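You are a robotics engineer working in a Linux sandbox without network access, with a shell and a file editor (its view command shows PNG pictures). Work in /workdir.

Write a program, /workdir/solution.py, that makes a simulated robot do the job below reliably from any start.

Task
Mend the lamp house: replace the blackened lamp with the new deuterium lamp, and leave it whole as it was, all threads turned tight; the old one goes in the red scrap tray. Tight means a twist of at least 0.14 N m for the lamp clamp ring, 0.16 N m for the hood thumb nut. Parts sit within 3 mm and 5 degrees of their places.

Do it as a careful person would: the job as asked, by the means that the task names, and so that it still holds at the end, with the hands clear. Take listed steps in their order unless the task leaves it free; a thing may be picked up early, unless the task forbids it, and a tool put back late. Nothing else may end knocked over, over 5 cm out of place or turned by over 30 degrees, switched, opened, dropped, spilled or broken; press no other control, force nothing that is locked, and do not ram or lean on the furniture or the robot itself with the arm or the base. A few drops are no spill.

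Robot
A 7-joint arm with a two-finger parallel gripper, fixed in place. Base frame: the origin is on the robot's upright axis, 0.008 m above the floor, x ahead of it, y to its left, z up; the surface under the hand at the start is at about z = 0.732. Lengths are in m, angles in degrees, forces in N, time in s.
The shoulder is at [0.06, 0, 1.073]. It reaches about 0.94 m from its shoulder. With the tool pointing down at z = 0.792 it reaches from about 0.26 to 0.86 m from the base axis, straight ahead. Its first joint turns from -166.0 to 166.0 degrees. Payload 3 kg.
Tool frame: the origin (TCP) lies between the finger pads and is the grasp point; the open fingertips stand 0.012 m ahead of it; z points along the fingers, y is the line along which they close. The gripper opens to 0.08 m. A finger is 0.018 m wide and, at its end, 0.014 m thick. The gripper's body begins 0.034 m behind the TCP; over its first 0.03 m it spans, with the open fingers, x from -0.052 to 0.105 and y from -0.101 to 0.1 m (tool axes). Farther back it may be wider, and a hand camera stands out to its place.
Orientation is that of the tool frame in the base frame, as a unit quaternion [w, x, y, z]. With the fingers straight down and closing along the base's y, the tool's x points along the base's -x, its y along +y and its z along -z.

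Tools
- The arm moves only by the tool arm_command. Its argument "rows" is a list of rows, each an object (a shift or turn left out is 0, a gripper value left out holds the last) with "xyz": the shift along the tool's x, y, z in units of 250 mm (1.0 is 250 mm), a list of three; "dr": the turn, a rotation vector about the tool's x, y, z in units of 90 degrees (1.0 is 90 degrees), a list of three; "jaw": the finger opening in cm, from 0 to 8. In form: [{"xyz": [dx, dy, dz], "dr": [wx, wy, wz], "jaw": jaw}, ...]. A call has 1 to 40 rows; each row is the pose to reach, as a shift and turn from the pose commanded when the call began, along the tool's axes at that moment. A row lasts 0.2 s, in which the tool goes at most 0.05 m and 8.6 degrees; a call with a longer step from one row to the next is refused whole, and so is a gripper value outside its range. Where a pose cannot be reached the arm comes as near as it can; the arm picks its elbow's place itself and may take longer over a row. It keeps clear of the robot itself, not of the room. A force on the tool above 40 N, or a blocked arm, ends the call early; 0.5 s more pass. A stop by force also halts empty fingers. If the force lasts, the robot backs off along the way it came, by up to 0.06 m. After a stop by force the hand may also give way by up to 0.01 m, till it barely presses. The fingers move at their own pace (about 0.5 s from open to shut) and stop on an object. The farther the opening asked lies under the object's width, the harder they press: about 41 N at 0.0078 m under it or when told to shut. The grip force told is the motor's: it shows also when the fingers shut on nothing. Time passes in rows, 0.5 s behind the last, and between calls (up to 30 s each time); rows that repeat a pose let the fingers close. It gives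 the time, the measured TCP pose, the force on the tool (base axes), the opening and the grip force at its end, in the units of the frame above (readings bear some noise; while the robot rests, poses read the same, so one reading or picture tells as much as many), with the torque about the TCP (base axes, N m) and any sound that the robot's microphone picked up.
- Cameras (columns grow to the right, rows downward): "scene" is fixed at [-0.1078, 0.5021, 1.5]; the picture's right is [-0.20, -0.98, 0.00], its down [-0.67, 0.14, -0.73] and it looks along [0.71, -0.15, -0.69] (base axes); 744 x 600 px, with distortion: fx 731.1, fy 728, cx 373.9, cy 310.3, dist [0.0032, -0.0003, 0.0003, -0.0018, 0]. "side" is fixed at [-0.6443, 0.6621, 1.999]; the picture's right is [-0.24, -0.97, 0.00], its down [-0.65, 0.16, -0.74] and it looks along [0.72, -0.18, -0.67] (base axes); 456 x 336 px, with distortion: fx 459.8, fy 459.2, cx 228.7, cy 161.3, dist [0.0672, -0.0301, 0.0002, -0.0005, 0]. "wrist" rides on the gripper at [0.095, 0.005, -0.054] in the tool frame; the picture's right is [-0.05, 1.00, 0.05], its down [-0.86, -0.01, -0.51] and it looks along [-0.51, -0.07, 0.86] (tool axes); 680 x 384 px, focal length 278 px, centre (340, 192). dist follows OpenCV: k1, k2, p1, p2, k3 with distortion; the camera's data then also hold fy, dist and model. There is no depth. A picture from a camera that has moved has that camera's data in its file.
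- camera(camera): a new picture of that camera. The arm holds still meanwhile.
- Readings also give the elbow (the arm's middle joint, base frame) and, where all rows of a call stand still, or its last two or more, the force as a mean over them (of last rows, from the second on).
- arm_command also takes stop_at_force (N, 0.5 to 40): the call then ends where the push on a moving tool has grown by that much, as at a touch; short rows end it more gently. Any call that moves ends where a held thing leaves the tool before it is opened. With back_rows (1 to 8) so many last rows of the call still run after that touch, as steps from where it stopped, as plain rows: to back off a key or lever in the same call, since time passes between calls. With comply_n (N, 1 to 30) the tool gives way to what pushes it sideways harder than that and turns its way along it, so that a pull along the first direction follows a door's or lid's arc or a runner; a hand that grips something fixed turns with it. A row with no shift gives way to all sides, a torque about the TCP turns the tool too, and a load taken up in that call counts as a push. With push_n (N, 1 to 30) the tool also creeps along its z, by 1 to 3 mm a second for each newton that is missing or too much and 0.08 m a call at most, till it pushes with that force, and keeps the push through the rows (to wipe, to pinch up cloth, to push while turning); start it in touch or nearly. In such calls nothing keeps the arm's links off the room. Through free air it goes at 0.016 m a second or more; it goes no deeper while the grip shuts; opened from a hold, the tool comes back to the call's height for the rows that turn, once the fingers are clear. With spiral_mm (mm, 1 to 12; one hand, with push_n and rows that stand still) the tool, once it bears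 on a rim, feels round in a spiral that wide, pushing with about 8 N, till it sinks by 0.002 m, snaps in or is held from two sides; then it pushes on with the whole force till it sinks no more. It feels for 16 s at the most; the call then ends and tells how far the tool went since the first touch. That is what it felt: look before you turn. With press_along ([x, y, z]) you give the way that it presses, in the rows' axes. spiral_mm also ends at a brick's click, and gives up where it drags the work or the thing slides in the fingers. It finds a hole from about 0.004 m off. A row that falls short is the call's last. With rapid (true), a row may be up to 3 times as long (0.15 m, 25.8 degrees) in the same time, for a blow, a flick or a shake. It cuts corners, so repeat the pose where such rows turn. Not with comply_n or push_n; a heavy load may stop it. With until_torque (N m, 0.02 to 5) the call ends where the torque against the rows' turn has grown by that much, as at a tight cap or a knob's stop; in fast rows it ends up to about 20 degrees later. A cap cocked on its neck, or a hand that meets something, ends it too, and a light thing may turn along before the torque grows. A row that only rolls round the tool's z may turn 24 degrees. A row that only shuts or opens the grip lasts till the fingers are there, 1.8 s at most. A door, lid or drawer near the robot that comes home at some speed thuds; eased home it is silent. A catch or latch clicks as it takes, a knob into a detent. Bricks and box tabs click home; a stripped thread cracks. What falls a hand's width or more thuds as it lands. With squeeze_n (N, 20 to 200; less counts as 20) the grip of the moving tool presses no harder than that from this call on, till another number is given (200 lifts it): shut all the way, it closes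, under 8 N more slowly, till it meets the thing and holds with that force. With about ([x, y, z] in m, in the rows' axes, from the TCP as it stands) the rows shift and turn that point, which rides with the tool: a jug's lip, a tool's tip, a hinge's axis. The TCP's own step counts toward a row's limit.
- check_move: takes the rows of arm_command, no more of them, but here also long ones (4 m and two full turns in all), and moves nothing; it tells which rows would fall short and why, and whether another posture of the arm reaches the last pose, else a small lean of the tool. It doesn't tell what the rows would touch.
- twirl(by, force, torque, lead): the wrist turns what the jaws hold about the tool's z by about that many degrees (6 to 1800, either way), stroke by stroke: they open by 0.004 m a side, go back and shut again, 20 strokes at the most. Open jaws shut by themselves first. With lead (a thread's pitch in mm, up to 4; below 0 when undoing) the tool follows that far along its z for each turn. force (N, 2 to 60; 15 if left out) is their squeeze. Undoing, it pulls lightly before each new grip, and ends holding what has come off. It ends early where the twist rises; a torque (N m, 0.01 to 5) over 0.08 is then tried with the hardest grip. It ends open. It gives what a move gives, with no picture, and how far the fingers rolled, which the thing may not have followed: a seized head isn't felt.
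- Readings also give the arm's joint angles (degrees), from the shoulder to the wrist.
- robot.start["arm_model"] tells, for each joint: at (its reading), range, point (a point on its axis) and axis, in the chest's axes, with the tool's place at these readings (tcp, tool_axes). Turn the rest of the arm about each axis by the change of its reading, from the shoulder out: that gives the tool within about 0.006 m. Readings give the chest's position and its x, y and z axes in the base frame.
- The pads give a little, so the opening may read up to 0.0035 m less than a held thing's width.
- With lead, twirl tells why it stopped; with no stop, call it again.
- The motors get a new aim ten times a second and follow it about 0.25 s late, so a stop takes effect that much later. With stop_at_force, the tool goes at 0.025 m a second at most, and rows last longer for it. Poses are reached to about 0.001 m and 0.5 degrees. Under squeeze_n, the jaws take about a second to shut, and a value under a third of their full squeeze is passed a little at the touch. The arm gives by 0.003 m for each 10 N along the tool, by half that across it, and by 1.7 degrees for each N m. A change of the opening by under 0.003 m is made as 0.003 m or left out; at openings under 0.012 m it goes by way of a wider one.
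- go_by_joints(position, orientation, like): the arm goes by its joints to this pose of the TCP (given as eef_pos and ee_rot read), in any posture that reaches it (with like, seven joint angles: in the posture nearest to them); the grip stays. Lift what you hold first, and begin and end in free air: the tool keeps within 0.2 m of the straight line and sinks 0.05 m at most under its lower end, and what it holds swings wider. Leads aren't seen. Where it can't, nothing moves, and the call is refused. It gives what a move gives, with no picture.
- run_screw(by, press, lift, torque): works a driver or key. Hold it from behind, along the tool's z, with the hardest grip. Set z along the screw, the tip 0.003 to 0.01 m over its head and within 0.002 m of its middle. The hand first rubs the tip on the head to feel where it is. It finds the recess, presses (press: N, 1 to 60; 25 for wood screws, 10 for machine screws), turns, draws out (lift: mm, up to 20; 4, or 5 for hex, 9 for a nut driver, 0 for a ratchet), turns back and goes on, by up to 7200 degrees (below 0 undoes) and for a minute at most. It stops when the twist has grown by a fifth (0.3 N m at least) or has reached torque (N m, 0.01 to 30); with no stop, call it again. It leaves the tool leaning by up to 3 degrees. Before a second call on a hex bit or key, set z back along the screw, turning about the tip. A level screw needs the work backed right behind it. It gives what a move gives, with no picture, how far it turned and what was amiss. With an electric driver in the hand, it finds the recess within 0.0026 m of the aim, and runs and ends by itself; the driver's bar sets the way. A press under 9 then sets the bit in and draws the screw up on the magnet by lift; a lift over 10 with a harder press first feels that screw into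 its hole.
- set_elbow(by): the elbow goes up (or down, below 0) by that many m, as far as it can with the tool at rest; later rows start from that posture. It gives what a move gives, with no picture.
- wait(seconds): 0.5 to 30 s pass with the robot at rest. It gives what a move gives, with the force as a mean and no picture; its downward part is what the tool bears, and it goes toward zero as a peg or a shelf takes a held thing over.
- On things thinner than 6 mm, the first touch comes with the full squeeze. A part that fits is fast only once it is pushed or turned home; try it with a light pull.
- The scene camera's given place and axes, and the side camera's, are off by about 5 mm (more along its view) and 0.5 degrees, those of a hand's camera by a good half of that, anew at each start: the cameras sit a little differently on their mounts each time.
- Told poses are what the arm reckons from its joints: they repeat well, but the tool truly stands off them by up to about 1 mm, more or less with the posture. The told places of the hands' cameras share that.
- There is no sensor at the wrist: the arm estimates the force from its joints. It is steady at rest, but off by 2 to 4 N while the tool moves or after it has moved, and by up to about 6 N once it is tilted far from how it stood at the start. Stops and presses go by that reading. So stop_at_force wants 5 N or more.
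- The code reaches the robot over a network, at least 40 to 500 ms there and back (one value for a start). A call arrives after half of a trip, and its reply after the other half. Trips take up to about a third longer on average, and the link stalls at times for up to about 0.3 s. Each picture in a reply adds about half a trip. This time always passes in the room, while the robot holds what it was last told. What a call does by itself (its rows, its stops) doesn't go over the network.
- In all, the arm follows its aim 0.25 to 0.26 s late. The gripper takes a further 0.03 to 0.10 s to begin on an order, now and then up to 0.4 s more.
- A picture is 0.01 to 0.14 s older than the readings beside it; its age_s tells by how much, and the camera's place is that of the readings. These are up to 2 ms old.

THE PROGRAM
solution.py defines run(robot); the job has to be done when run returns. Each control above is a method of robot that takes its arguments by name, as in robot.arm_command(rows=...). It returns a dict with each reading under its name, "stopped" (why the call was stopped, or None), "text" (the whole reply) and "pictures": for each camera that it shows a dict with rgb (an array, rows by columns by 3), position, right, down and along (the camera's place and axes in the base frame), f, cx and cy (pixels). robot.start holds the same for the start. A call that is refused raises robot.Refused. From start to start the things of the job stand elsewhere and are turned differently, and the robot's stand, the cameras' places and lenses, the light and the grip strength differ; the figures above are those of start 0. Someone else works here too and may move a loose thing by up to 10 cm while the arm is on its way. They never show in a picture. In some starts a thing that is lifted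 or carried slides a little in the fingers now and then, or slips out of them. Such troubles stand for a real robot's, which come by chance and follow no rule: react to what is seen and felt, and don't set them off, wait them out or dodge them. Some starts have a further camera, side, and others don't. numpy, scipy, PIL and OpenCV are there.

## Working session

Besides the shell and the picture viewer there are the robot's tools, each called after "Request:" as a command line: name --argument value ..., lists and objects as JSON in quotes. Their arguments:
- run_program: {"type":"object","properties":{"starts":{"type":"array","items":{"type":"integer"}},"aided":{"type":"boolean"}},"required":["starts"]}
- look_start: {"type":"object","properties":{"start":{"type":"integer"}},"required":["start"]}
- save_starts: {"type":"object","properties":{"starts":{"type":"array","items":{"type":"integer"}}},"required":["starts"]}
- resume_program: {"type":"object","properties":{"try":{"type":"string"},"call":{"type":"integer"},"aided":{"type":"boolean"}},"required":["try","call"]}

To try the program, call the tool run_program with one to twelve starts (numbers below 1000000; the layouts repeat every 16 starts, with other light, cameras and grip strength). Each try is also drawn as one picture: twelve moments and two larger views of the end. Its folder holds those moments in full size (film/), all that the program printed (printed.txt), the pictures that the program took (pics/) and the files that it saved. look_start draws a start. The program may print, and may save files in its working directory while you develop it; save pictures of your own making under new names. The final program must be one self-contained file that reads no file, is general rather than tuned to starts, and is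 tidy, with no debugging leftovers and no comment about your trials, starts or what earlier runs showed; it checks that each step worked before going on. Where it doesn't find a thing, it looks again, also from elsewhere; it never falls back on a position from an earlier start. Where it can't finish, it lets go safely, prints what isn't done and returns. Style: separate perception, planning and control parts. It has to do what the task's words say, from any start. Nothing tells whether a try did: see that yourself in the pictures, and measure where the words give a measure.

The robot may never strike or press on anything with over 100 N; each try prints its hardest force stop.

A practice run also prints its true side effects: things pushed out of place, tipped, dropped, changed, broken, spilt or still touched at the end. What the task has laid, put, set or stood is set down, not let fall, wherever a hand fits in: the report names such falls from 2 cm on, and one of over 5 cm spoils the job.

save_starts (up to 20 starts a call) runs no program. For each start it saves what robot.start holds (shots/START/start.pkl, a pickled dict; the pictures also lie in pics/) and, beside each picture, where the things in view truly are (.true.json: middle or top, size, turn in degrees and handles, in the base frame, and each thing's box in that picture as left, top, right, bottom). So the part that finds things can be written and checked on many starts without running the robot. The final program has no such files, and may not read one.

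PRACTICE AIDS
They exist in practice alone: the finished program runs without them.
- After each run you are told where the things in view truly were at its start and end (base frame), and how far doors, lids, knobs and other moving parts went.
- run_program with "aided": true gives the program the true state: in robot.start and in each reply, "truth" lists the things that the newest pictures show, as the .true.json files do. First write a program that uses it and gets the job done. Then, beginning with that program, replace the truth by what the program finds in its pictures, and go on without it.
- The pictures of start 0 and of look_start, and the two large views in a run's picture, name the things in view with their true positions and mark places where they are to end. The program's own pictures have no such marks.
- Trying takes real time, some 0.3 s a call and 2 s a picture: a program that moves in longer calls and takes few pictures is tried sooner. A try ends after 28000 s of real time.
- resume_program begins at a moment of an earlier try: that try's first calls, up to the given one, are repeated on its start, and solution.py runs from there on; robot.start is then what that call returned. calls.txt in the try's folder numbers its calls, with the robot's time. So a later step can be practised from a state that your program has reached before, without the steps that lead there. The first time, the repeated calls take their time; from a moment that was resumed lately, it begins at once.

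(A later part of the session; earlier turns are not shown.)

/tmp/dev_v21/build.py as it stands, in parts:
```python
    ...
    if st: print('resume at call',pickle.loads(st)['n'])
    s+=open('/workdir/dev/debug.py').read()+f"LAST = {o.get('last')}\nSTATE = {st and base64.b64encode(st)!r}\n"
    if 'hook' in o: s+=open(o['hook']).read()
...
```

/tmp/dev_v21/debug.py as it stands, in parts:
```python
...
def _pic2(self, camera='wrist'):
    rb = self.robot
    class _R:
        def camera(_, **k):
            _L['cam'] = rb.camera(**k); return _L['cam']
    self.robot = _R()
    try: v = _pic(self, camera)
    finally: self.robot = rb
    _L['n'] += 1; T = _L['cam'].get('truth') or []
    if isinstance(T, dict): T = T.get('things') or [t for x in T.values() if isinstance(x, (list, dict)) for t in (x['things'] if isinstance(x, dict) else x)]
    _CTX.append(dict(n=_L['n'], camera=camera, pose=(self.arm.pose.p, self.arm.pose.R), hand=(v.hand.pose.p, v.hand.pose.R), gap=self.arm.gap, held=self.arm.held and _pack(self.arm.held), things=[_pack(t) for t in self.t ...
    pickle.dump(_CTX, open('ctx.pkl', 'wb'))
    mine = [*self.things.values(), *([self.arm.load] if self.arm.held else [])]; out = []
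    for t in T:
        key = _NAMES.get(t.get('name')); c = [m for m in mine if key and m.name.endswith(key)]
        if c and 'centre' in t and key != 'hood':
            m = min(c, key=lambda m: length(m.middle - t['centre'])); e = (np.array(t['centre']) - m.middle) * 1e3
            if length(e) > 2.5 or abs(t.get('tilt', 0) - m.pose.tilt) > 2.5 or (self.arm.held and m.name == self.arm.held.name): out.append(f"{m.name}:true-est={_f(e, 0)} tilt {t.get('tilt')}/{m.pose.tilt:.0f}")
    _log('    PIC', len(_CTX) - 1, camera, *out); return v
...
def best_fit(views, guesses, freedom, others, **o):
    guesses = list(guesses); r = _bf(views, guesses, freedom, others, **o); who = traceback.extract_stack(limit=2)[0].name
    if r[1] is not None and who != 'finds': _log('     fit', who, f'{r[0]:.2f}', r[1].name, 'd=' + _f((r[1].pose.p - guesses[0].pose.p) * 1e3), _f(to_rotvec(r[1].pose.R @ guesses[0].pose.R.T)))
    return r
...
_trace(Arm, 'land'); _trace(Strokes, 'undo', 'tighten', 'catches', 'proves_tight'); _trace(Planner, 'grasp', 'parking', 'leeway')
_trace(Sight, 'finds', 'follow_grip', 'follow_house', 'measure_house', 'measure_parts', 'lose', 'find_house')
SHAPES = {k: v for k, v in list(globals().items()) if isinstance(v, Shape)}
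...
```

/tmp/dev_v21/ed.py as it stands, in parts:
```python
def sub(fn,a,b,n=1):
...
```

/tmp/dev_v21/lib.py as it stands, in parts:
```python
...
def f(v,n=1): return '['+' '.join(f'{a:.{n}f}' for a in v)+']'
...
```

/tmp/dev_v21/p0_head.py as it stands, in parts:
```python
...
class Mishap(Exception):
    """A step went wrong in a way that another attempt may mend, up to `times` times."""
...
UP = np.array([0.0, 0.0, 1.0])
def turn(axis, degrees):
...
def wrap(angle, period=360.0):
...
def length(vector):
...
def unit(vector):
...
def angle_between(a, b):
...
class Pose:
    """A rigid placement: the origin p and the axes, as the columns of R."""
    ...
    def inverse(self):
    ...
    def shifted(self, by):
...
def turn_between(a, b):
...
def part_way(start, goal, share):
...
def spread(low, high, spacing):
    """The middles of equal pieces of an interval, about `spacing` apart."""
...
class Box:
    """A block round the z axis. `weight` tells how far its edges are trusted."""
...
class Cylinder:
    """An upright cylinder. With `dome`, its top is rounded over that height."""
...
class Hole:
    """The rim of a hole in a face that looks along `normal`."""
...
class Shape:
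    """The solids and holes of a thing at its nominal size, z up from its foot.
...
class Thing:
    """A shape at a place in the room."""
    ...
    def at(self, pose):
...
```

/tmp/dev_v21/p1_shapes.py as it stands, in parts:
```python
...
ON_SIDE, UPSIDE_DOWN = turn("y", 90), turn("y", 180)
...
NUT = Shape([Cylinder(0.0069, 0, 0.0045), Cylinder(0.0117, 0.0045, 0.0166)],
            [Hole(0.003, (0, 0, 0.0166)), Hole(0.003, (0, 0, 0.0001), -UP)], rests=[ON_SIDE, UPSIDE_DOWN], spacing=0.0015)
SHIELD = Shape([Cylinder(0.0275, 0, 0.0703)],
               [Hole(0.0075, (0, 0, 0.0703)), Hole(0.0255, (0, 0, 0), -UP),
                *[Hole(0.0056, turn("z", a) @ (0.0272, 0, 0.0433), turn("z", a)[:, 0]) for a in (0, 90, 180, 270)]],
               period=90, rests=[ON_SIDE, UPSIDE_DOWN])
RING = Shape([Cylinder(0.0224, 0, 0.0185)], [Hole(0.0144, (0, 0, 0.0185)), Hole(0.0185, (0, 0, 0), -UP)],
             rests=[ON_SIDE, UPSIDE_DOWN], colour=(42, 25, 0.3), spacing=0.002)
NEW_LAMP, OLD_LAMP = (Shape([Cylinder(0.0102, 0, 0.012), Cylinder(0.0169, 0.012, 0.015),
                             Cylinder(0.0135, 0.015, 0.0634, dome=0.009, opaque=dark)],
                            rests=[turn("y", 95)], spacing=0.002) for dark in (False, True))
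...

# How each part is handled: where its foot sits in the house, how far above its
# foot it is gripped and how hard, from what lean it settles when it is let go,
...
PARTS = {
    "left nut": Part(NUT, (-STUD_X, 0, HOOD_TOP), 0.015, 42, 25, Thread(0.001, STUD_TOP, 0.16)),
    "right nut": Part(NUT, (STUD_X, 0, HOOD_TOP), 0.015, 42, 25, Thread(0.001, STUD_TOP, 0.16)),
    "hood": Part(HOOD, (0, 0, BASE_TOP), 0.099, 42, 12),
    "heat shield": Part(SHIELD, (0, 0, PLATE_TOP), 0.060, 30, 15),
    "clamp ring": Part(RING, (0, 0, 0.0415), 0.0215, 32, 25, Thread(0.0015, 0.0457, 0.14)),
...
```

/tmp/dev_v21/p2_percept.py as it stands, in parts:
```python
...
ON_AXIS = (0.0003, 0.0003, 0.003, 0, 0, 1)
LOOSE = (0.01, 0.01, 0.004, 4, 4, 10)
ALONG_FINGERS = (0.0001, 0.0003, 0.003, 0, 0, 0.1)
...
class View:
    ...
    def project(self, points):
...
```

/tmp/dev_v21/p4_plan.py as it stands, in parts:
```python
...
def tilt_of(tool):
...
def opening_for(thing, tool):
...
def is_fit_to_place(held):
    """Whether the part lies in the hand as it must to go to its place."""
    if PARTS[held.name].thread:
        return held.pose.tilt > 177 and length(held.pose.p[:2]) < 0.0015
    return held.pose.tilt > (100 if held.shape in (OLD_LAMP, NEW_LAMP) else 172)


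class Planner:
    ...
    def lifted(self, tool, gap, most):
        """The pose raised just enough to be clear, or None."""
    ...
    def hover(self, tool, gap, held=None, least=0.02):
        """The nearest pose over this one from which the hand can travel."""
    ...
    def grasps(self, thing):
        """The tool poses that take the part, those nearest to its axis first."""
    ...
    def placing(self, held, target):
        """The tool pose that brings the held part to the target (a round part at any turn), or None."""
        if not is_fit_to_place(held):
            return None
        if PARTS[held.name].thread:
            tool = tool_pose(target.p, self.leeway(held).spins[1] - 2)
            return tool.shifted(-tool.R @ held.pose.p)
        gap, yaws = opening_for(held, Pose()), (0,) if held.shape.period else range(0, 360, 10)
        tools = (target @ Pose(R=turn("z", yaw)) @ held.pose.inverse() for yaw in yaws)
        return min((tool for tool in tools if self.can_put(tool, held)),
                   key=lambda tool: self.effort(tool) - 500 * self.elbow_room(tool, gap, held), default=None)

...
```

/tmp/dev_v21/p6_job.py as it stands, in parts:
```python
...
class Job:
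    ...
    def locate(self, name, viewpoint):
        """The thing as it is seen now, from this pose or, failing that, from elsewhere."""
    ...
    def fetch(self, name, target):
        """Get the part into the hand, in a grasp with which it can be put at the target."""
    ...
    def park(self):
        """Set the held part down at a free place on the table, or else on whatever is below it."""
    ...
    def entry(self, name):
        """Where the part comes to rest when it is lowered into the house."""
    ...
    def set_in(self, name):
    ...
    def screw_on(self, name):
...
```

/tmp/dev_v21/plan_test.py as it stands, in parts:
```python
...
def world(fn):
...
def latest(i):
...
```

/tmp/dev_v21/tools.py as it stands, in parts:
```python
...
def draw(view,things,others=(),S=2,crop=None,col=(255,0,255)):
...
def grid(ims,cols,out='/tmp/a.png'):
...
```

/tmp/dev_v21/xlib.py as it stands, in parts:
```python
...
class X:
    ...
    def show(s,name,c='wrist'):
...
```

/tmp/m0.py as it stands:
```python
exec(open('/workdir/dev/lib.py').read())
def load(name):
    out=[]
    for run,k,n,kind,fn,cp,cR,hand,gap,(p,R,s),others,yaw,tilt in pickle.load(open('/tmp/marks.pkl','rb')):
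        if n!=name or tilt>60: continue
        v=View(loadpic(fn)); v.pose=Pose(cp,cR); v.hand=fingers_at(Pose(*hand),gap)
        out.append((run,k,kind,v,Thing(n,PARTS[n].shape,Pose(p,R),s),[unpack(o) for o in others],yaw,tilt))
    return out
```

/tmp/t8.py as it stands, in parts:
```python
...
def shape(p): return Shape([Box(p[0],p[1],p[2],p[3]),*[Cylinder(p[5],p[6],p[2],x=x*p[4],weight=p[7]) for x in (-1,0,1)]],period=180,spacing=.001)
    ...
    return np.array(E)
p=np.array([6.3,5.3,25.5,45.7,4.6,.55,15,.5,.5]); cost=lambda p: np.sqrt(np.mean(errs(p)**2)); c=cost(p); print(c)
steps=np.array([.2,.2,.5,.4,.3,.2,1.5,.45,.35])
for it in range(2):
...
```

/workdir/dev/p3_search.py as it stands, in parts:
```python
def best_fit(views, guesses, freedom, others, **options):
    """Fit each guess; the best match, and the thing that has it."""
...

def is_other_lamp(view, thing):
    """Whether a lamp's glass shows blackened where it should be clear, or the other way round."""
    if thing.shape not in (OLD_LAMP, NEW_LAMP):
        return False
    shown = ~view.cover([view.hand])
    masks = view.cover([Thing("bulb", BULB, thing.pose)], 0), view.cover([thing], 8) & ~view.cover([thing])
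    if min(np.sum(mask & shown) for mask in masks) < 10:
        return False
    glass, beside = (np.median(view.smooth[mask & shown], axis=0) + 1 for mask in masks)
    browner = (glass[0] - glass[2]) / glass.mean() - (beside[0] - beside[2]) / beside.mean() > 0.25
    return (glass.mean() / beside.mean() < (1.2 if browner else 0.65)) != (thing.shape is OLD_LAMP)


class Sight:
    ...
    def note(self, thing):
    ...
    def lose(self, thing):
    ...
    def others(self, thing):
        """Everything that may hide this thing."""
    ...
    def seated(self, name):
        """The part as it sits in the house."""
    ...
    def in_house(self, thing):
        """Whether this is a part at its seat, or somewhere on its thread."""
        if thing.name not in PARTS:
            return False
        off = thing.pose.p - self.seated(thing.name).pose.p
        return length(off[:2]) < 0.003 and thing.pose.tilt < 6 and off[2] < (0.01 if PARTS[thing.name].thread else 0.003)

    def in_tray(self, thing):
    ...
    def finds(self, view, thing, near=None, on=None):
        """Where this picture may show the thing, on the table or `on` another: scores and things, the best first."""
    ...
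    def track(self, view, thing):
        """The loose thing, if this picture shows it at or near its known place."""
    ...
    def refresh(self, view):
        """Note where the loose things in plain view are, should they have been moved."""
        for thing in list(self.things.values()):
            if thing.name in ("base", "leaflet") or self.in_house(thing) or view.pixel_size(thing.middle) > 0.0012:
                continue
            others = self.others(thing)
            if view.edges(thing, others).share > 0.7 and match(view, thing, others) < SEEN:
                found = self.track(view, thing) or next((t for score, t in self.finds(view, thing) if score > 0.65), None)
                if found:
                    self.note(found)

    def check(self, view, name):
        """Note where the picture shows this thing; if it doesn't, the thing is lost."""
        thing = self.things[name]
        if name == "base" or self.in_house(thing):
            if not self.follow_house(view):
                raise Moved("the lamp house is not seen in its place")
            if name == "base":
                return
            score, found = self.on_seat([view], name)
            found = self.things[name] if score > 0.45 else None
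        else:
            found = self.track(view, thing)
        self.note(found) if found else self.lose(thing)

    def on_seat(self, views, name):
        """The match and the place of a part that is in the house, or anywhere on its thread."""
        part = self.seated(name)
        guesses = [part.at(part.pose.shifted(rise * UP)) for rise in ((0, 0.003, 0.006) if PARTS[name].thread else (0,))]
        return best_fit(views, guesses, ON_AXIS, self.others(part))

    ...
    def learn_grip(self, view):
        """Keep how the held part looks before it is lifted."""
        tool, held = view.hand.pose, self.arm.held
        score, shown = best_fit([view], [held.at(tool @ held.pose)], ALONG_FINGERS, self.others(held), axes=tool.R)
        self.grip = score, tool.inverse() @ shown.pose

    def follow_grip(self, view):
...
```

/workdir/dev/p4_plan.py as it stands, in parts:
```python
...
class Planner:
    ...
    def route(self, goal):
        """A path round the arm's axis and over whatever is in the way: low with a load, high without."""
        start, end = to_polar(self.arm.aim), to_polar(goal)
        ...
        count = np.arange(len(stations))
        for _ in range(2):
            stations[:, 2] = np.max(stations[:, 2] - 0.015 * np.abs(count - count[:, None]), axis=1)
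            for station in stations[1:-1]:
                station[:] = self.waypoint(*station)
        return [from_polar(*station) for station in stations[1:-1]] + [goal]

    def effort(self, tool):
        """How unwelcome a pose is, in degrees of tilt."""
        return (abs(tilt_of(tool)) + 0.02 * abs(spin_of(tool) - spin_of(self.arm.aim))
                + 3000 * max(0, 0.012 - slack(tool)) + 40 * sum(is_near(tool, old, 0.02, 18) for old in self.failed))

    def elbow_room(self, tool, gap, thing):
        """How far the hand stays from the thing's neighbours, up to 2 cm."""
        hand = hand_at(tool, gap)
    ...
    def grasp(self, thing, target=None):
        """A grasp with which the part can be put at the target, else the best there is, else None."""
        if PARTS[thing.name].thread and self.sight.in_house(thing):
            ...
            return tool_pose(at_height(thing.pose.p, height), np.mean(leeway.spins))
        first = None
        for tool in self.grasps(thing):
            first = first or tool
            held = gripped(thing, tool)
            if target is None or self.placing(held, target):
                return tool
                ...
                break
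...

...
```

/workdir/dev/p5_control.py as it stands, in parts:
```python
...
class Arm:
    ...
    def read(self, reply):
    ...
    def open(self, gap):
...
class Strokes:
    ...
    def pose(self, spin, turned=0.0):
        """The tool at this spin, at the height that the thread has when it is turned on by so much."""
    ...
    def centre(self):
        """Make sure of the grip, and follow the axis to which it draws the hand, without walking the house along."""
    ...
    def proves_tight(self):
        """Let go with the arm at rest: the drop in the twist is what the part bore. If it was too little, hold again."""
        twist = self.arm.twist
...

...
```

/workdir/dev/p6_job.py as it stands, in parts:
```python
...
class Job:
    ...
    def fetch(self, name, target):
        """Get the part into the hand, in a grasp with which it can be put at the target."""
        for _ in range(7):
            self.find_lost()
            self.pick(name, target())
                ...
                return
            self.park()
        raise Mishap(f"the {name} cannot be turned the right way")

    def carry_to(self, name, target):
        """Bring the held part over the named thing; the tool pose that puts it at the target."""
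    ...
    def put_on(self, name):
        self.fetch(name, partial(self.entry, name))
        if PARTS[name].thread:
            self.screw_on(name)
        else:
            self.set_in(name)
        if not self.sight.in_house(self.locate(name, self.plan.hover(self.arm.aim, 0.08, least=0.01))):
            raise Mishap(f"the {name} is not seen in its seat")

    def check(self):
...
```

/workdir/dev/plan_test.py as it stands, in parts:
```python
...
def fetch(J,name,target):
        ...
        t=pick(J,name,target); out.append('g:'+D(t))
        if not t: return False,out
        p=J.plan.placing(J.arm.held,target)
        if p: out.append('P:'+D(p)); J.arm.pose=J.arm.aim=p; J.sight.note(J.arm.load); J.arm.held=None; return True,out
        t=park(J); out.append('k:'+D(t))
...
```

```bash
cd /workdir && sed -i 's/p=np.array(\[6.3,5.3,25.5,45.7,4.6,.55,15,.5,.5\])/p=np.array([6.5,5.5,25.5,45.7,5,.75,15,1.4,1])/; s/^E=errs(p); rel.*/E=errs(p); print(np.sort(np.abs(E))[-8:].round(1))/; /^print(\[(round/d; s/steps=np.array(\[.2,.2,.5,.4,.3,.2,1.5,.45,.35\])/steps=np.array([.15,.15,.5,.4,.15,.15,1.5,.5,.5])/' /tmp/t8.py; cat > /tmp/t9.py <<'E'
exec(open('/tmp/m0.py').read())
D=load('heat shield')
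for w,sp,r,z in ((1,.003,.0056,.0433),(.3,.0015,.0056,.0433),(.3,.0015,.006,.0433),(.3,.0015,.0052,.0433),(.3,.0015,.0056,.0425),(.3,.0015,.0056,.044)):
    sh=Shape([Cylinder(0.0275, 0, 0.0703,weight=w)],[Hole(r, turn("z", a) @ (0.0272, 0, z), turn("z", a)[:, 0]) for a in (0, 90, 180, 270)],period=90,spacing=sp); res={}; now={}
    for run,k,kind,v,t,o,yaw,tilt in D:
        if tilt>5: continue
        g=[Thing(t.name,sh,t.pose@Pose(R=turn('z',a)),t.scale) for a in range(-45,45,15)]
        sc,fo=best_fit([v],g,(.001,.001,.001,0,0,10),o,axes=t.pose.R,reaches=(6,4,3,2,2))
        res.setdefault(kind,[]).append((wrap(fo.pose.yaw-yaw,90),sc,run[2:3]+run[9:],k)); now.setdefault(kind,[]).append(wrap(t.pose.yaw-yaw,90))
    print(w,sp,r,z)
    for kind,r in res.items():
        e=np.array([x[0] for x in r]); s=np.array([x[1] for x in r]); ok=np.abs(e)<4; n=np.array(now[kind])
        print('  ',kind,len(r),'now',n[np.abs(n)<8].std().round(2),'sd',round(e[ok].std(),2),'mean',round(e[ok].mean(),2),'score',f(np.percentile(s[ok],[0,10,50]),2),'bad',(~ok).sum(),[(round(a),round(float(b),2),c,d) for a,b,c,d in r if abs(a)>=4][:3],flush=True)
ims=[]
for run,k,kind,v,t,o,yaw,tilt in D[::23][:12]:
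    u=v.project(t.middle); x0=int(u[0]-90); y0=int(u[1]-60)
    ims.append(draw(v,[t.at(Pose(t.pose.p,turn('z',yaw)))],(),1.5,(x0,y0,x0+180,y0+160),(0,255,0)))
grid(ims,4)
E
(python3 /tmp/t8.py > /tmp/f1.txt & python3 /tmp/t9.py > /tmp/f2.txt; wait); cat /tmp/f1.txt /tmp/f2.txt
```

```text
1.3126444971910816
[6.50 5.50 25.50 45.70 4.85 0.75 15.00 1.90 1.00] 1.2155080700157366
[6.50 5.50 25.50 45.70 4.85 0.60 15.00 2.40 1.00] 1.1930583629195712
[2.5 2.6 2.7 2.7 2.8 2.9 3.2 4.1]bash:  7012 Killed                     python3 /tmp/t9.py > /tmp/f2.txt
```

View /tmp/a.png

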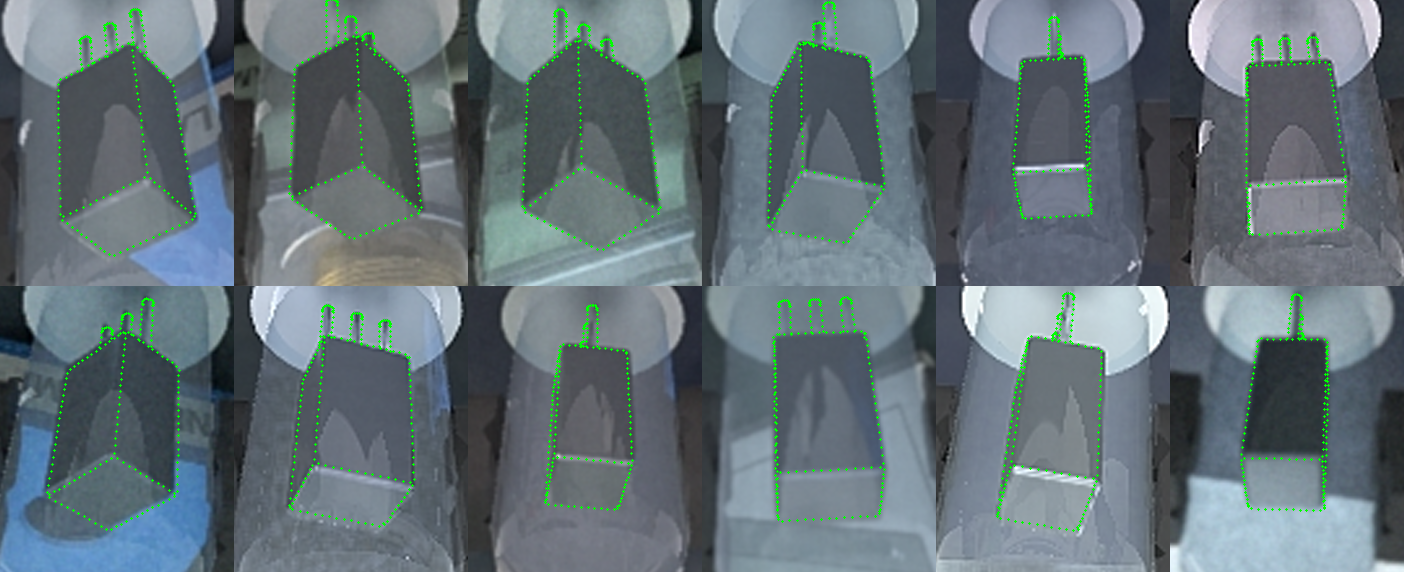

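```bash
cd /workdir && sed -i "s/^D=load('heat shield')/D=load('heat shield')[::2]/; s/D\[::23\]/D[::11]/" /tmp/t9.py && python3 /tmp/t9.py
```

```text
1 0.003 0.0056 0.0433
   seat 36 now 0.85 sd 0.77 mean -0.38 score [0.81 0.89 0.95] bad 0 []
   held 111 now 0.82 sd 0.64 mean 0.04 score [0.66 0.80 0.87] bad 4 [(-28, 0.31, '910', 27), (-28, 0.38, '910', 29), (-8, 0.78, '134', 59)]
   table 18 now 1.41 sd 0.99 mean -0.41 score [0.80 0.83 0.87] bad 0 []
0.3 0.0015 0.0056 0.0433
   seat 36 now 0.85 sd 0.57 mean -0.2 score [0.81 0.89 0.95] bad 1 [(6, 0.96, '119', 46)]
   held 111 now 0.82 sd 0.68 mean 0.02 score [0.65 0.76 0.86] bad 3 [(-31, 0.28, '910', 27), (-28, 0.42, '910', 29), (-8, 0.82, '134', 63)]
   table 18 now 1.41 sd 0.9 mean -0.38 score [0.77 0.82 0.85] bad 0 []
0.3 0.0015 0.006 0.0433
   seat 36 now 0.85 sd 0.98 mean -0.41 score [0.80 0.89 0.94] bad 0 []
   held 111 now 0.82 sd 0.93 mean -0.09 score [0.64 0.75 0.86] bad 3 [(-35, 0.28, '910', 27), (-28, 0.4, '910', 29), (-7, 0.79, '134', 63)]
   table 18 now 1.41 sd 0.74 mean -0.66 score [0.76 0.80 0.86] bad 1 [(-15, 0.79, '122', 41)]
0.3 0.0015 0.0052 0.0433
   seat 36 now 0.85 sd 0.72 mean -0.24 score [0.80 0.89 0.95] bad 0 []
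   held 111 now 0.82 sd 1.08 mean 0.13 score [0.63 0.75 0.84] bad 4 [(-31, 0.27, '910', 27), (-30, 0.41, '910', 29), (-8, 0.69, '134', 59)]
   table 18 now 1.41 sd 1.11 mean -0.14 score [0.78 0.82 0.86] bad 0 []
0.3 0.0015 0.0056 0.0425
   seat 36 now 0.85 sd 0.7 mean -0.51 score [0.79 0.89 0.95] bad 0 []
   held 111 now 0.82 sd 1.0 mean -0.02 score [0.62 0.75 0.84] bad 4 [(-31, 0.28, '910', 27), (-29, 0.41, '910', 29), (-8, 0.74, '134', 59)]
   table 18 now 1.41 sd 1.7 mean -0.44 score [0.77 0.80 0.85] bad 0 []
0.3 0.0015 0.0056 0.044
   seat 36 now 0.85 sd 0.66 mean -0.21 score [0.80 0.89 0.95] bad 0 []
   held 111 now 0.82 sd 0.78 mean 0.07 score [0.65 0.75 0.86] bad 6 [(-33, 0.29, '910', 27), (-26, 0.41, '910', 29), (-4, 0.73, '134', 59)]
   table 18 now 1.41 sd 0.67 mean -0.22 score [0.76 0.82 0.86] bad 1 [(5, 0.85, '915', 41)]
```

View /tmp/a.png

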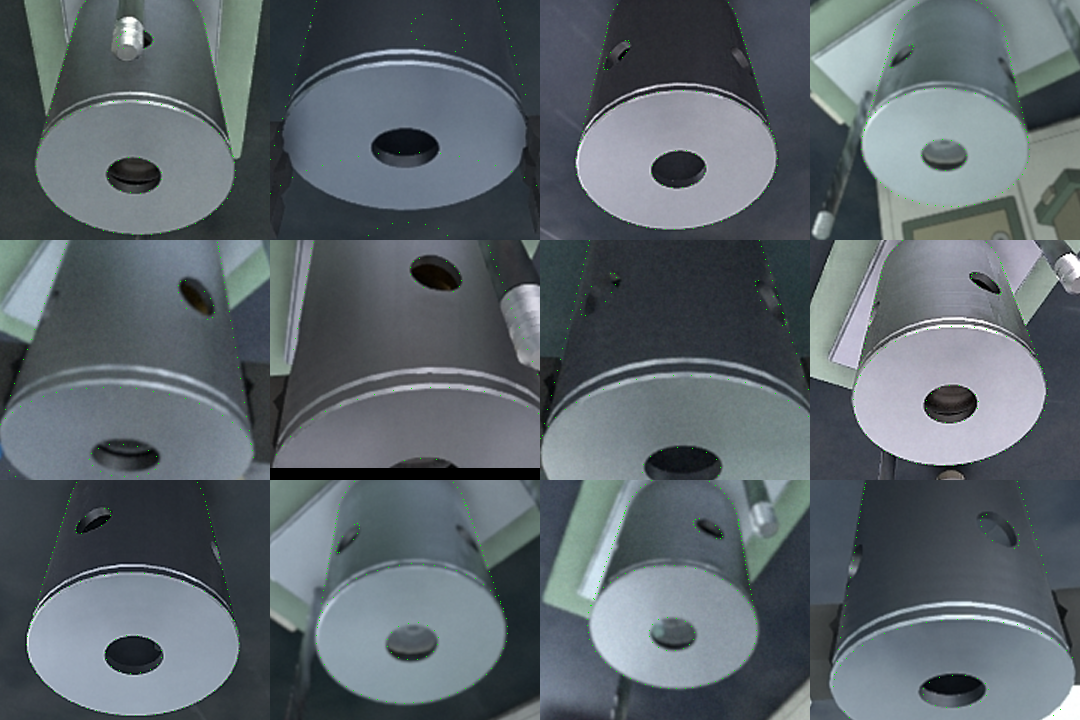

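```bash
cd /workdir && cat > /tmp/e.py <<'E'
exec(open('/workdir/dev/ed.py').read())
P1,P2,P3,P4,P5,P6='p1_shapes.py p2_percept.py p3_search.py p4_plan.py p5_control.py p6_job.py'.split()
sub(P1,'''            [Hole(0.003, (0, 0, 0.0166)), Hole(0.003, (0, 0, 0.0001), -UP)], rests=[ON_SIDE, UPSIDE_DOWN], spacing=0.0015)
SHIELD = Shape([Cylinder(0.0275, 0, 0.0703)],
               [Hole(0.0075, (0, 0, 0.0703)), Hole(0.0255, (0, 0, 0), -UP),
                *[Hole(0.0056, turn("z", a) @ (0.0272, 0, 0.0433), turn("z", a)[:, 0]) for a in (0, 90, 180, 270)]],
               period=90, rests=[ON_SIDE, UPSIDE_DOWN])
''','''            [Hole(0.003, (0, 0, 0.0166)), Hole(0.003, (0, 0, 0.0001), -UP)],
            rests=[ON_SIDE, UPSIDE_DOWN], spacing=0.0015)
WINDOWS = [Hole(0.0056, turn("z", yaw) @ (0.0272, 0, 0.0433), turn("z", yaw)[:, 0]) for yaw in (0, 90, 180, 270)]
SHIELD = Shape([Cylinder(0.0275, 0, 0.0703)], [Hole(0.0075, (0, 0, 0.0703)), Hole(0.0255, (0, 0, 0), -UP), *WINDOWS],
               period=90, rests=[ON_SIDE, UPSIDE_DOWN])
''')
sub(P1,'''# How each part is handled:''','''# What shows how a round part is turned: the shield's windows, and the lamp's electrode on its wires.
MARKS = {
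    SHIELD: Shape([Cylinder(0.0275, 0, 0.0703, weight=0.4)], WINDOWS, period=90, spacing=0.002),
    NEW_LAMP: Shape([Box(0.0065, 0.0055, 0.0255, 0.0457),
                     *[Cylinder(0.0006, 0.015, 0.0255, weight=1.5, x=x) for x in (-0.0049, 0, 0.0049)]],
                    period=180, spacing=0.001),
}

# How each part is handled:''')
sub(P2,'''LOOSE = (''','''TURNING = (0.001, 0.001, 0.001, 0, 0, 10)
LOOSE = (''')
sub(P3,'''def is_other_lamp(view, thing):''','''def facing(view, thing, others):
    """The thing, turned about its axis as its marks show. A small change is met halfway."""
    if not (marks := MARKS.get(thing.shape)):
        return thing

    def best(yaws):
        guesses = [Thing(thing.name, marks, thing.pose @ Pose(R=turn("z", yaw)), thing.scale) for yaw in yaws]
        return best_fit([view], guesses, TURNING, others, axes=thing.pose.R)

    near, far = best([0]), best(spread(-marks.period / 2, marks.period / 2, 12))
    score, found = far if far[0] > near[0] + 0.03 else near
    shown = Pose(thing.pose.p, found.pose.R) if score > 0.5 else thing.pose
    return thing.at(part_way(thing.pose, shown, 0.5 if turn_between(thing.pose, shown) < 5 else 1))


def is_other_lamp(view, thing):''')
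sub(P3,'''        self.note(found) if found else self.lose(thing)
''','''        if found:
            self.note(facing(view, found, self.others(found)))
        else:
            self.lose(thing)
''')
sub(P3,'''        off = thing.pose.p - self.seated(thing.name).pose.p
        return length(off[:2]) < 0.003 and thing.pose.tilt < 6 and off[2] < (0.01 if PARTS[thing.name].thread else 0.003)
''','''        off, rise = thing.pose.p - self.seated(thing.name).pose.p, 0.01 if PARTS[thing.name].thread else 0.003
        return length(off[:2]) < 0.003 and off[2] < rise and thing.pose.tilt < 6

    def is_square(self, part):
        """Whether the part's marks, if it has any, are in line with the house."""
        marks = MARKS.get(part.shape)
        return not marks or abs(wrap(part.pose.yaw - self.things["base"].pose.yaw, marks.period)) < 5
''')
sub(P3,'''                found = self.track(view, thing) or next((t for score, t in self.finds(view, thing) if score > 0.65), None)
                if found:
                    self.note(found)
''','''                if found := self.track(view, thing):
                    self.note(found)
                elif (finds := self.finds(view, thing)) and finds[0][0] > 0.65:
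                    self.note(finds[0][1])
''')
sub(P3,'''        part = self.seated(name)
        guesses = [part.at(part.pose.shifted(rise * UP)) for rise in ((0, 0.003, 0.006) if PARTS[name].thread else (0,))]
''','''        part, rises = self.seated(name), (0, 0.003, 0.006) if PARTS[name].thread else (0,)
        guesses = [part.at(part.pose.shifted(rise * UP)) for rise in rises]
''')
sub(P3,'''        """Keep how the held part looks before it is lifted."""
        tool, held = view.hand.pose, self.arm.held
        score, shown = best_fit([view], [held.at(tool @ held.pose)], ALONG_FINGERS, self.others(held), axes=tool.R)
        self.grip = score, tool.inverse() @ shown.pose
''','''        """Keep how the held part is turned and how it looks before it is lifted."""
        tool, held = view.hand.pose, self.arm.held
        part = facing(view, held.at(tool @ held.pose), self.others(held))
        score, shown = best_fit([view], [part], ALONG_FINGERS, self.others(held), axes=tool.R)
        self.grip = score, tool.inverse() @ shown.pose
        self.arm.held = held.at(tool.inverse() @ part.pose)
''')
sub(P4,'''        """A grasp with which the part can be put at the target, else the best there is, else None."""''','''        """A grasp with which the part can be put at the target with some play, else the best there is, else None."""''')
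sub(P4,'''        first = None
        for tool in self.grasps(thing):''','''        first, play = None, (-8, 8) if thing.shape in MARKS else (0,)
        for tool in self.grasps(thing):''')
sub(P4,'''            if target is None or self.placing(held, target):''','''            if target is None or all(self.placing(held, target @ Pose(R=turn("z", yaw))) for yaw in play):''')
sub(P5,'''"""Let go with the arm at rest: the drop in the twist is what the part bore. If it was too little, hold again."""''','''"""Let go with the arm at rest: the drop in the twist is what the part bore. If too little, hold again."""''')
sub(P6,'''                return
            self.park()
        raise Mishap(f"the {name} cannot be turned the right way")''','''                return
            self.park()
            self.plan.failed.append(self.chosen)
        raise Mishap(f"the {name} cannot be turned the right way")''')
sub(P6,'''        self.fetch(name, partial(self.entry, name))
        if PARTS[name].thread:
            self.screw_on(name)
        else:
            self.set_in(name)
        if not self.sight.in_house(self.locate(name, self.plan.hover(self.arm.aim, 0.08, least=0.01))):
            raise Mishap(f"the {name} is not seen in its seat")
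''','''        for _ in range(2):
            self.fetch(name, partial(self.entry, name))
            if PARTS[name].thread:
                self.screw_on(name)
            else:
                self.set_in(name)
            part = self.locate(name, self.plan.hover(self.arm.aim, 0.08, least=0.01))
            if not self.sight.in_house(part):
                raise Mishap(f"the {name} is not seen in its seat")
            if self.sight.is_square(part):
                return
        print(f"The {name} is in its seat, but looks turned about its axis.")
''')
sub('plan_test.py','''        if not t: return False,out
    return False,out''','''        if not t: return False,out
        J.plan.failed.append(t)
    return False,out''')
sub('plan_test.py','''    out=[]
    for _ in range(7):''','''    out=[]; J.plan.failed.clear()
    for _ in range(7):''')
open('/workdir/dev/plan_test.py','a').write('''  if sys.argv[1]=='yaw':
    for lay,fn in latest(7).items():
        o=[]
        for yaw in range(0,180,30):
            J=world(fn); S=J.sight; th=S.things['new lamp']; th.pose=th.pose@Pose(R=turn('z',yaw)); t0=time.time()
            ok,out=fetch(J,'new lamp',J.entry('new lamp')); o.append(f"{len(out)//2 if ok else 'X'}{out[-1][1:-6]}({time.time()-t0:.0f}s)")
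        print(lay,*o,flush=True)
''')
E
python3 /tmp/e.py; awk 'length>120{print FILENAME": "FNR": "length}' dev/p[0-9]_*.py; (timeout 550 python3 dev/plan_test.py yaw > /tmp/f1.txt 2>&1 & timeout 550 python3 dev/plan_test.py fall 12 new_lamp,heat_shield,left_nut,clamp_ring 20 > /tmp/f2.txt 2>&1 & wait); cut -c1-170 /tmp/f1.txt /tmp/f2.txt
```

```text
0 1:s-46/t0(0s) 1:s-46/t0(0s) 1:s-46/t0(0s) 1:s-46/t0(0s) 1:s-46/t0(0s) 1:s-46/t0(0s)
1 1:s-54/t0(0s) 1:s-54/t0(0s) 1:s-54/t0(0s) 1:s-54/t0(0s) 1:s-54/t0(0s) 1:s-54/t0(0s)
2 3:s64/t-0(1s) 3:s64/t0(1s) 3:s64/t0(1s) 3:s64/t0(1s) 3:s64/t-0(1s) 3:s64/t-0(1s)
3 1:s-56/t0(0s) 1:s-56/t0(0s) 1:s-56/t0(0s) 1:s-56/t0(0s) 1:s-56/t0(0s) 1:s-56/t0(0s)
4 1:s-52/t0(0s) 1:s-52/t0(0s) 1:s-52/t0(0s) 1:s-52/t0(0s) 1:s-52/t0(0s) 1:s-52/t0(0s)
5 1:s-43/t0(0s) 1:s-43/t0(0s) 1:s-43/t0(0s) 1:s-43/t0(0s) 1:s-43/t0(0s) 1:s-43/t0(0s)
6 1:s-24/t0(0s) 1:s-24/t0(0s) 1:s-24/t0(0s) 1:s-24/t0(0s) 1:s-24/t0(0s) 1:s-24/t0(0s)
7 2:s125/t0(1s) 2:s125/t-0(1s) 2:s125/t-0(1s) 2:s125/t-0(1s) 2:s125/t-0(1s) 2:s125/t0(1s)
8 1:s-73/t0(0s) 1:s-73/t0(0s) 1:s-73/t0(0s) 1:s-73/t0(0s) 1:s-73/t0(0s) 1:s-73/t0(0s)
9 3:s71/t0(1s) 3:s71/t-0(1s) 3:s71/t-0(1s) 3:s71/t0(1s) 3:s71/t0(1s) 3:s71/t0(1s)
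10 1:s-76/t0(0s) 1:s-76/t0(0s) 1:s-76/t0(0s) 1:s-76/t0(0s) 1:s-76/t0(0s) 1:s-76/t0(0s)
11 1:s-80/t0(0s) 1:s-80/t0(0s) 1:s-80/t0(0s) 1:s-80/t0(0s) 1:s-80/t0(0s) 1:s-80/t0(0s)
12 1:s-54/t0(0s) 1:s-54/t0(0s) 1:s-54/t0(0s) 1:s-54/t0(0s) 1:s-54/t0(0s) 1:s-54/t0(0s)
13 1:s-39/t0(0s) 1:s-39/t0(0s) 1:s-39/t0(0s) 1:s-39/t0(0s) 1:s-39/t0(0s) 1:s-39/t0(0s)
14 1:s-36/t0(0s) 1:s-36/t0(0s) 1:s-36/t0(0s) 1:s-36/t0(0s) 1:s-36/t0(0s) 1:s-36/t0(0s)
15 1:s54/t-5(0s) 1:s54/t-5(0s) 1:s54/t-5(0s) 1:s54/t-5(0s) 1:s54/t-5(0s) 1:s54/t-5(0s)
   new lamp 7 tilt 95 near holder 5 r=0.80 g:None 0s
   new lamp 0 tilt 95 near leaflet 5 r=0.75 g:None 0s
   new lamp 13 tilt 95 near leaflet 24 r=0.85 g:None 0s
new lamp 2 X 3 3 2 3 3 3 3 2 4 3 2 3 4 4 X 3 X 4
   heat shield 11 tilt 90 near base 19 r=0.59 g:None 0s
   heat shield 12 tilt 90 near leaflet 13 r=0.81 g:None 0s
heat shield 3 3 2 3 3 3 2 3 3 X 2 3 3 X 3 2 3 2 3 3
   left nut 15 tilt 90 near base 24 r=0.83 g:None 0s
left nut 5 3 2 3 2 4 3 4 3 3 3 3 3 3 3 3 2 3 X 4
   clamp ring 7 tilt 90 near leaflet 13 r=0.84 g:None 0s
clamp ring 3 3 3 3 3 3 3 3 X 3 3 3 3 2 3 2 3 3 3 2
```

```bash
cd /workdir && cat > /tmp/e.py <<'E'
exec(open('/workdir/dev/ed.py').read())
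sub('p4_plan.py','''        gap, yaws = opening_for(held, Pose()), (0,) if held.shape.period else range(0, 360, 10)
        tools = (target @ Pose(R=turn("z", yaw)) @ held.pose.inverse() for yaw in yaws)
''','''        gap, alike = opening_for(held, Pose()), {OLD_LAMP: 10, NEW_LAMP: MARKS[NEW_LAMP].period}.get(held.shape, 360)
        tools = (target @ Pose(R=turn("z", yaw)) @ held.pose.inverse() for yaw in range(0, 360, alike))
''')
sub('p4_plan.py','''to the target (a round part at any turn), or None."""''','''to the target (a lamp at any turn that looks alike), or None."""''')
E
python3 /tmp/e.py; awk 'length>120{print FILENAME": "FNR": "length}' dev/p[0-9]_*.py; cat > /tmp/t10.py <<'E'
exec(open('/tmp/m0.py').read())
rng=np.random.default_rng(1)
for name,per in (('new lamp',180),('heat shield',90)):
    D=load(name); res={}
    while D:
        run,k,kind,v,t,o,yaw,tilt=D.pop()
        if tilt>4: continue
        for mode,a in (('any',rng.uniform(0,180)),('near',rng.normal()*1.3)):
            fo=facing(v,t.at(t.pose@Pose(R=turn('z',yaw-t.pose.yaw+a))),o)
            res.setdefault((kind,mode),[]).append((wrap(fo.pose.yaw-yaw,per),run[2:3]+run[9:],k))
    for kind,r in sorted(res.items()):
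        e=np.array([x[0] for x in r]); ok=np.abs(e)<4
        print(name,kind,len(r),'sd',round(e[ok].std(),2),'bad',(~ok).sum(),[(round(a),c,d) for a,c,d in r if abs(a)>=4][:7],flush=True)
E
(timeout 550 python3 dev/plan_test.py yaw > /tmp/f1.txt 2>&1 & python3 /tmp/t10.py > /tmp/f2.txt 2>&1 & wait); cut -c1-220 /tmp/f1.txt /tmp/f2.txt
```

```text
0 1:s-66/t0(0s) 1:s84/t0(0s) 1:s54/t0(0s) 1:s54/t0(0s) 1:s-36/t0(0s) 1:s-36/t0(0s)
1 1:s-74/t0(0s) 1:s76/t0(0s) 1:s46/t0(0s) 1:s31/t0(0s) 1:s-44/t0(0s) 1:s-44/t0(0s)
2 3:s104/t-0(0s) 3:s74/t0(0s) 3:s59/t0(0s) 3:s-31/t0(0s) 3:s-31/t-0(0s) 3:s134/t-0(0s)
3 1:s-41/t0(0s) 1:s-56/t0(0s) 1:s-86/t0(0s) 1:s64/t0(0s) 1:s34/t0(0s) 1:s34/t0(0s)
4 1:s-62/t0(0s) 1:s88/t0(0s) 1:s58/t0(0s) 1:s43/t0(0s) 1:s43/t0(0s) 1:s-47/t0(0s)
5 1:s-83/t0(0s) 1:s67/t0(0s) 1:s52/t0(0s) 1:s52/t0(0s) 1:s-38/t0(0s) 1:s-53/t0(0s)
6 1:s-44/t0(0s) 1:s-74/t0(0s) 1:s76/t0(0s) 1:s61/t0(0s) 1:s-14/t0(0s) 1:s-14/t0(0s)
7 2:s140/t0(0s) 2:s125/t-0(0s) 2:s95/t-0(0s) 2:s65/t-0(0s) 2:s35/t-0(0s) 2:s35/t0(0s)
8 1:s77/t0(0s) 1:s47/t0(0s) 1:s17/t0(0s) 1:s17/t0(0s) 1:s-58/t0(0s) 1:s-73/t0(0s)
9 3:s111/t0(0s) 3:s81/t-0(0s) 3:s66/t-0(0s) 3:s-24/t0(0s) 3:s-24/t0(0s) 3:s141/t0(0s)
10 1:s64/t0(0s) 1:s34/t0(0s) 1:s19/t0(0s) 1:s19/t0(0s) 1:s-71/t0(0s) 1:s-86/t0(0s)
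11 1:s-80/t0(0s) 1:s70/t0(0s) 1:s40/t0(0s) 1:s10/t0(0s) 1:s10/t0(0s) 1:s-65/t0(0s)
12 1:s-74/t0(0s) 1:s76/t0(0s) 1:s46/t0(0s) 1:s31/t0(0s) 1:s-44/t0(0s) 1:s-44/t0(0s)
13 1:s-79/t0(0s) 1:s-49/t0(0s) 1:s-79/t0(0s) 1:s71/t0(0s) 1:s56/t0(0s) 1:s-49/t0(0s)
14 1:s-56/t0(0s) 1:s-86/t0(0s) 1:s64/t0(0s) 1:s64/t0(0s) 1:s-26/t0(0s) 1:s-26/t0(0s)
15 1:s89/t-5(0s) 1:s59/t-5(0s) 1:s-76/t-5(0s) 1:s74/t-5(0s) 1:s44/t-5(0s) 1:s44/t-5(0s)
new lamp ('held', 'any') 116 sd 1.33 bad 5 [(12, '2114', 38), (88, '17', 37), (88, '17', 35), (11, '92', 40), (4, '915', 33)]
new lamp ('held', 'near') 116 sd 0.73 bad 4 [(11, '2114', 38), (87, '17', 37), (87, '17', 35), (10, '92', 40)]
new lamp ('seat', 'any') 35 sd 1.5 bad 1 [(7, '130', 35)]
new lamp ('seat', 'near') 35 sd 1.15 bad 0 []
new lamp ('table', 'any') 37 sd 1.13 bad 1 [(4, '123', 36)]
new lamp ('table', 'near') 37 sd 0.82 bad 0 []
heat shield ('held', 'any') 221 sd 0.86 bad 15 [(10, '296', 42), (-5, '296', 19), (-8, '17', 50), (20, '130', 46), (5, '130', 20), (8, '129', 19), (18, '119', 43)]
heat shield ('held', 'near') 221 sd 0.8 bad 0 []
heat shield ('seat', 'any') 72 sd 1.06 bad 6 [(19, '128', 50), (10, '127', 45), (7, '99', 46), (42, '97', 18), (-5, '95', 23), (19, '910', 58)]
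heat shield ('seat', 'near') 72 sd 0.78 bad 0 []
heat shield ('table', 'any') 36 sd 0.71 bad 2 [(-5, '129', 43), (-4, '122', 41)]
heat shield ('table', 'near') 36 sd 0.78 bad 0 []
```

```bash
cd /workdir && cat > /tmp/t11.py <<'E'
exec(open('/tmp/m0.py').read())
rng=np.random.default_rng(1); D=load('heat shield'); res={}
V={w:Shape([Cylinder(0.0275, 0, 0.0703, weight=w)], WINDOWS, period=90, spacing=0.002) for w in (.2,.08,.03)}
while D:
    run,k,kind,v,t,o,yaw,tilt=D.pop()
    if tilt>4: continue
    for mode,a in (('any',rng.uniform(0,180)),('near',rng.normal()*1.3)):
        for w,sh in V.items():
            MARKS[SHIELD]=sh
            fo=facing(v,t.at(t.pose@Pose(R=turn('z',yaw-t.pose.yaw+a))),o)
            res.setdefault((w,mode),[]).append((wrap(fo.pose.yaw-yaw,90),kind[0]+run[2:3]+run[9:],k))
for kind,r in sorted(res.items()):
    e=np.array([x[0] for x in r]); ok=np.abs(e)<4
    print(kind,len(r),'sd',round(e[ok].std(),2),'bad',(~ok).sum(),[(round(a),c,d) for a,c,d in r if abs(a)>=4][:7],flush=True)
E
cat > /tmp/t12.py <<'E'
exec(open('/tmp/m0.py').read())
ims=[]
for run,k,kind,v,t,o,yaw,tilt in load('new lamp'):
    if (run[2:3]+run[9:],k) in (('17',35),('17',37),('2114',38),('130',35)):
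        g=t.at(t.pose@Pose(R=turn('z',yaw-t.pose.yaw))); fo=facing(v,g,o); u=v.project(t.middle); x0=int(u[0]-45); y0=int(u[1]-45)
        print(run,k,'tilt',tilt,round(t.pose.tilt,1),'tool tilt',round(tilt_of(v.hand.pose)),'view angle',round(angle_between(unit(v.pose.p-t.middle),t.pose.R[:,2])))
        for x in (g,fo): ims.append(draw(v,[Thing('new lamp',MARKS[NEW_LAMP],x.pose,x.scale)],(),2,(x0,y0,x0+90,y0+110),(0,255,0)))
grid(ims,8)
E
python3 /tmp/t12.py; timeout 560 python3 /tmp/t11.py
```

```text
021_start30 35 tilt 0 0.0 tool tilt 0 view angle 38
021_start7 35 tilt 0 0.1 tool tilt 40 view angle 15
021_start7 37 tilt 0 0.1 tool tilt 40 view angle 16
022_start114 38 tilt 1 0.3 tool tilt -41 view angle 91
(0.03, 'any') 329 sd 0.94 bad 22 [(-34, 'h298', 51), (-27, 'h296', 43), (-44, 'h296', 21), (-6, 'h2114', 50), (7, 'h2101', 21), (26, 'h17', 50), (35, 'h17', 23)]
(0.03, 'near') 329 sd 0.78 bad 4 [(6, 's2105', 45), (6, 's130', 18), (8, 's127', 45), (5, 's99', 46)]
(0.08, 'any') 329 sd 0.96 bad 20 [(8, 'h298', 51), (-27, 'h296', 43), (-44, 'h296', 21), (6, 's2105', 45), (5, 'h2101', 21), (26, 'h17', 50), (35, 'h17', 23)]
(0.08, 'near') 329 sd 0.79 bad 3 [(6, 's2105', 45), (6, 's130', 18), (5, 's99', 46)]
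(0.2, 'any') 329 sd 0.9 bad 23 [(8, 'h298', 51), (5, 'h296', 21), (-19, 'h2117', 25), (5, 's2105', 45), (7, 't2101', 42), (5, 'h2101', 21), (25, 'h17', 50)]
(0.2, 'near') 329 sd 0.75 bad 2 [(6, 's2105', 45), (5, 's99', 46)]
```

View /tmp/a.png

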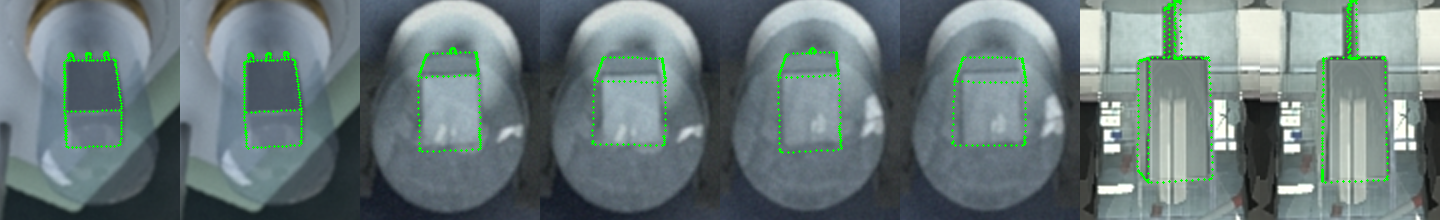

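```bash
cd /workdir && cat > /tmp/e.py <<'E'
exec(open('/workdir/dev/ed.py').read())
sub('p4_plan.py','''    return held.pose.tilt > (100 if held.shape in (OLD_LAMP, NEW_LAMP) else 172)''','''    return held.pose.tilt > {OLD_LAMP: 100, NEW_LAMP: 162}.get(held.shape, 172)''')
sub('debug.py',"""tilt {t.get('tilt')}/{m.pose.tilt:.0f}")""","""tilt {t.get('tilt')}/{m.pose.tilt:.0f}" + (f" dyaw {wrap(t.get('yaw', 0) - m.pose.yaw, MARKS[m.shape].period):.0f}" if m.shape in MARKS else ''))""")
sub('debug.py',"who != 'finds'","who != 'finds' and r[1].shape not in MARKS.values()")
sub('debug.py',"'lose', 'find_house')","'lose', 'find_house', 'is_square')")
E
python3 /tmp/e.py; sed -i "s/for name,per in (('new lamp',180),('heat shield',90)):/for name,per in (('new lamp',180),):/; s/(('any',rng.uniform(0,180)),('near',rng.normal()\*1.3))/(('90',90),('8',8))/; s/if tilt>4: continue/if tilt>4 or abs(tilt_of(v.hand.pose))>18: continue/" /tmp/t10.py; python3 /tmp/t10.py; python3 dev/build.py dev
```

```text
new lamp ('held', '8') 96 sd 1.1 bad 1 [(6, '915', 32)]
new lamp ('held', '90') 96 sd 1.03 bad 1 [(5, '915', 32)]
new lamp ('seat', '8') 32 sd 1.25 bad 2 [(6, '129', 37), (-4, '120', 35)]
new lamp ('seat', '90') 32 sd 1.63 bad 0 []
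new lamp ('table', '8') 33 sd 1.13 bad 0 []
new lamp ('table', '90') 33 sd 1.03 bad 0 []
2084 lines
```

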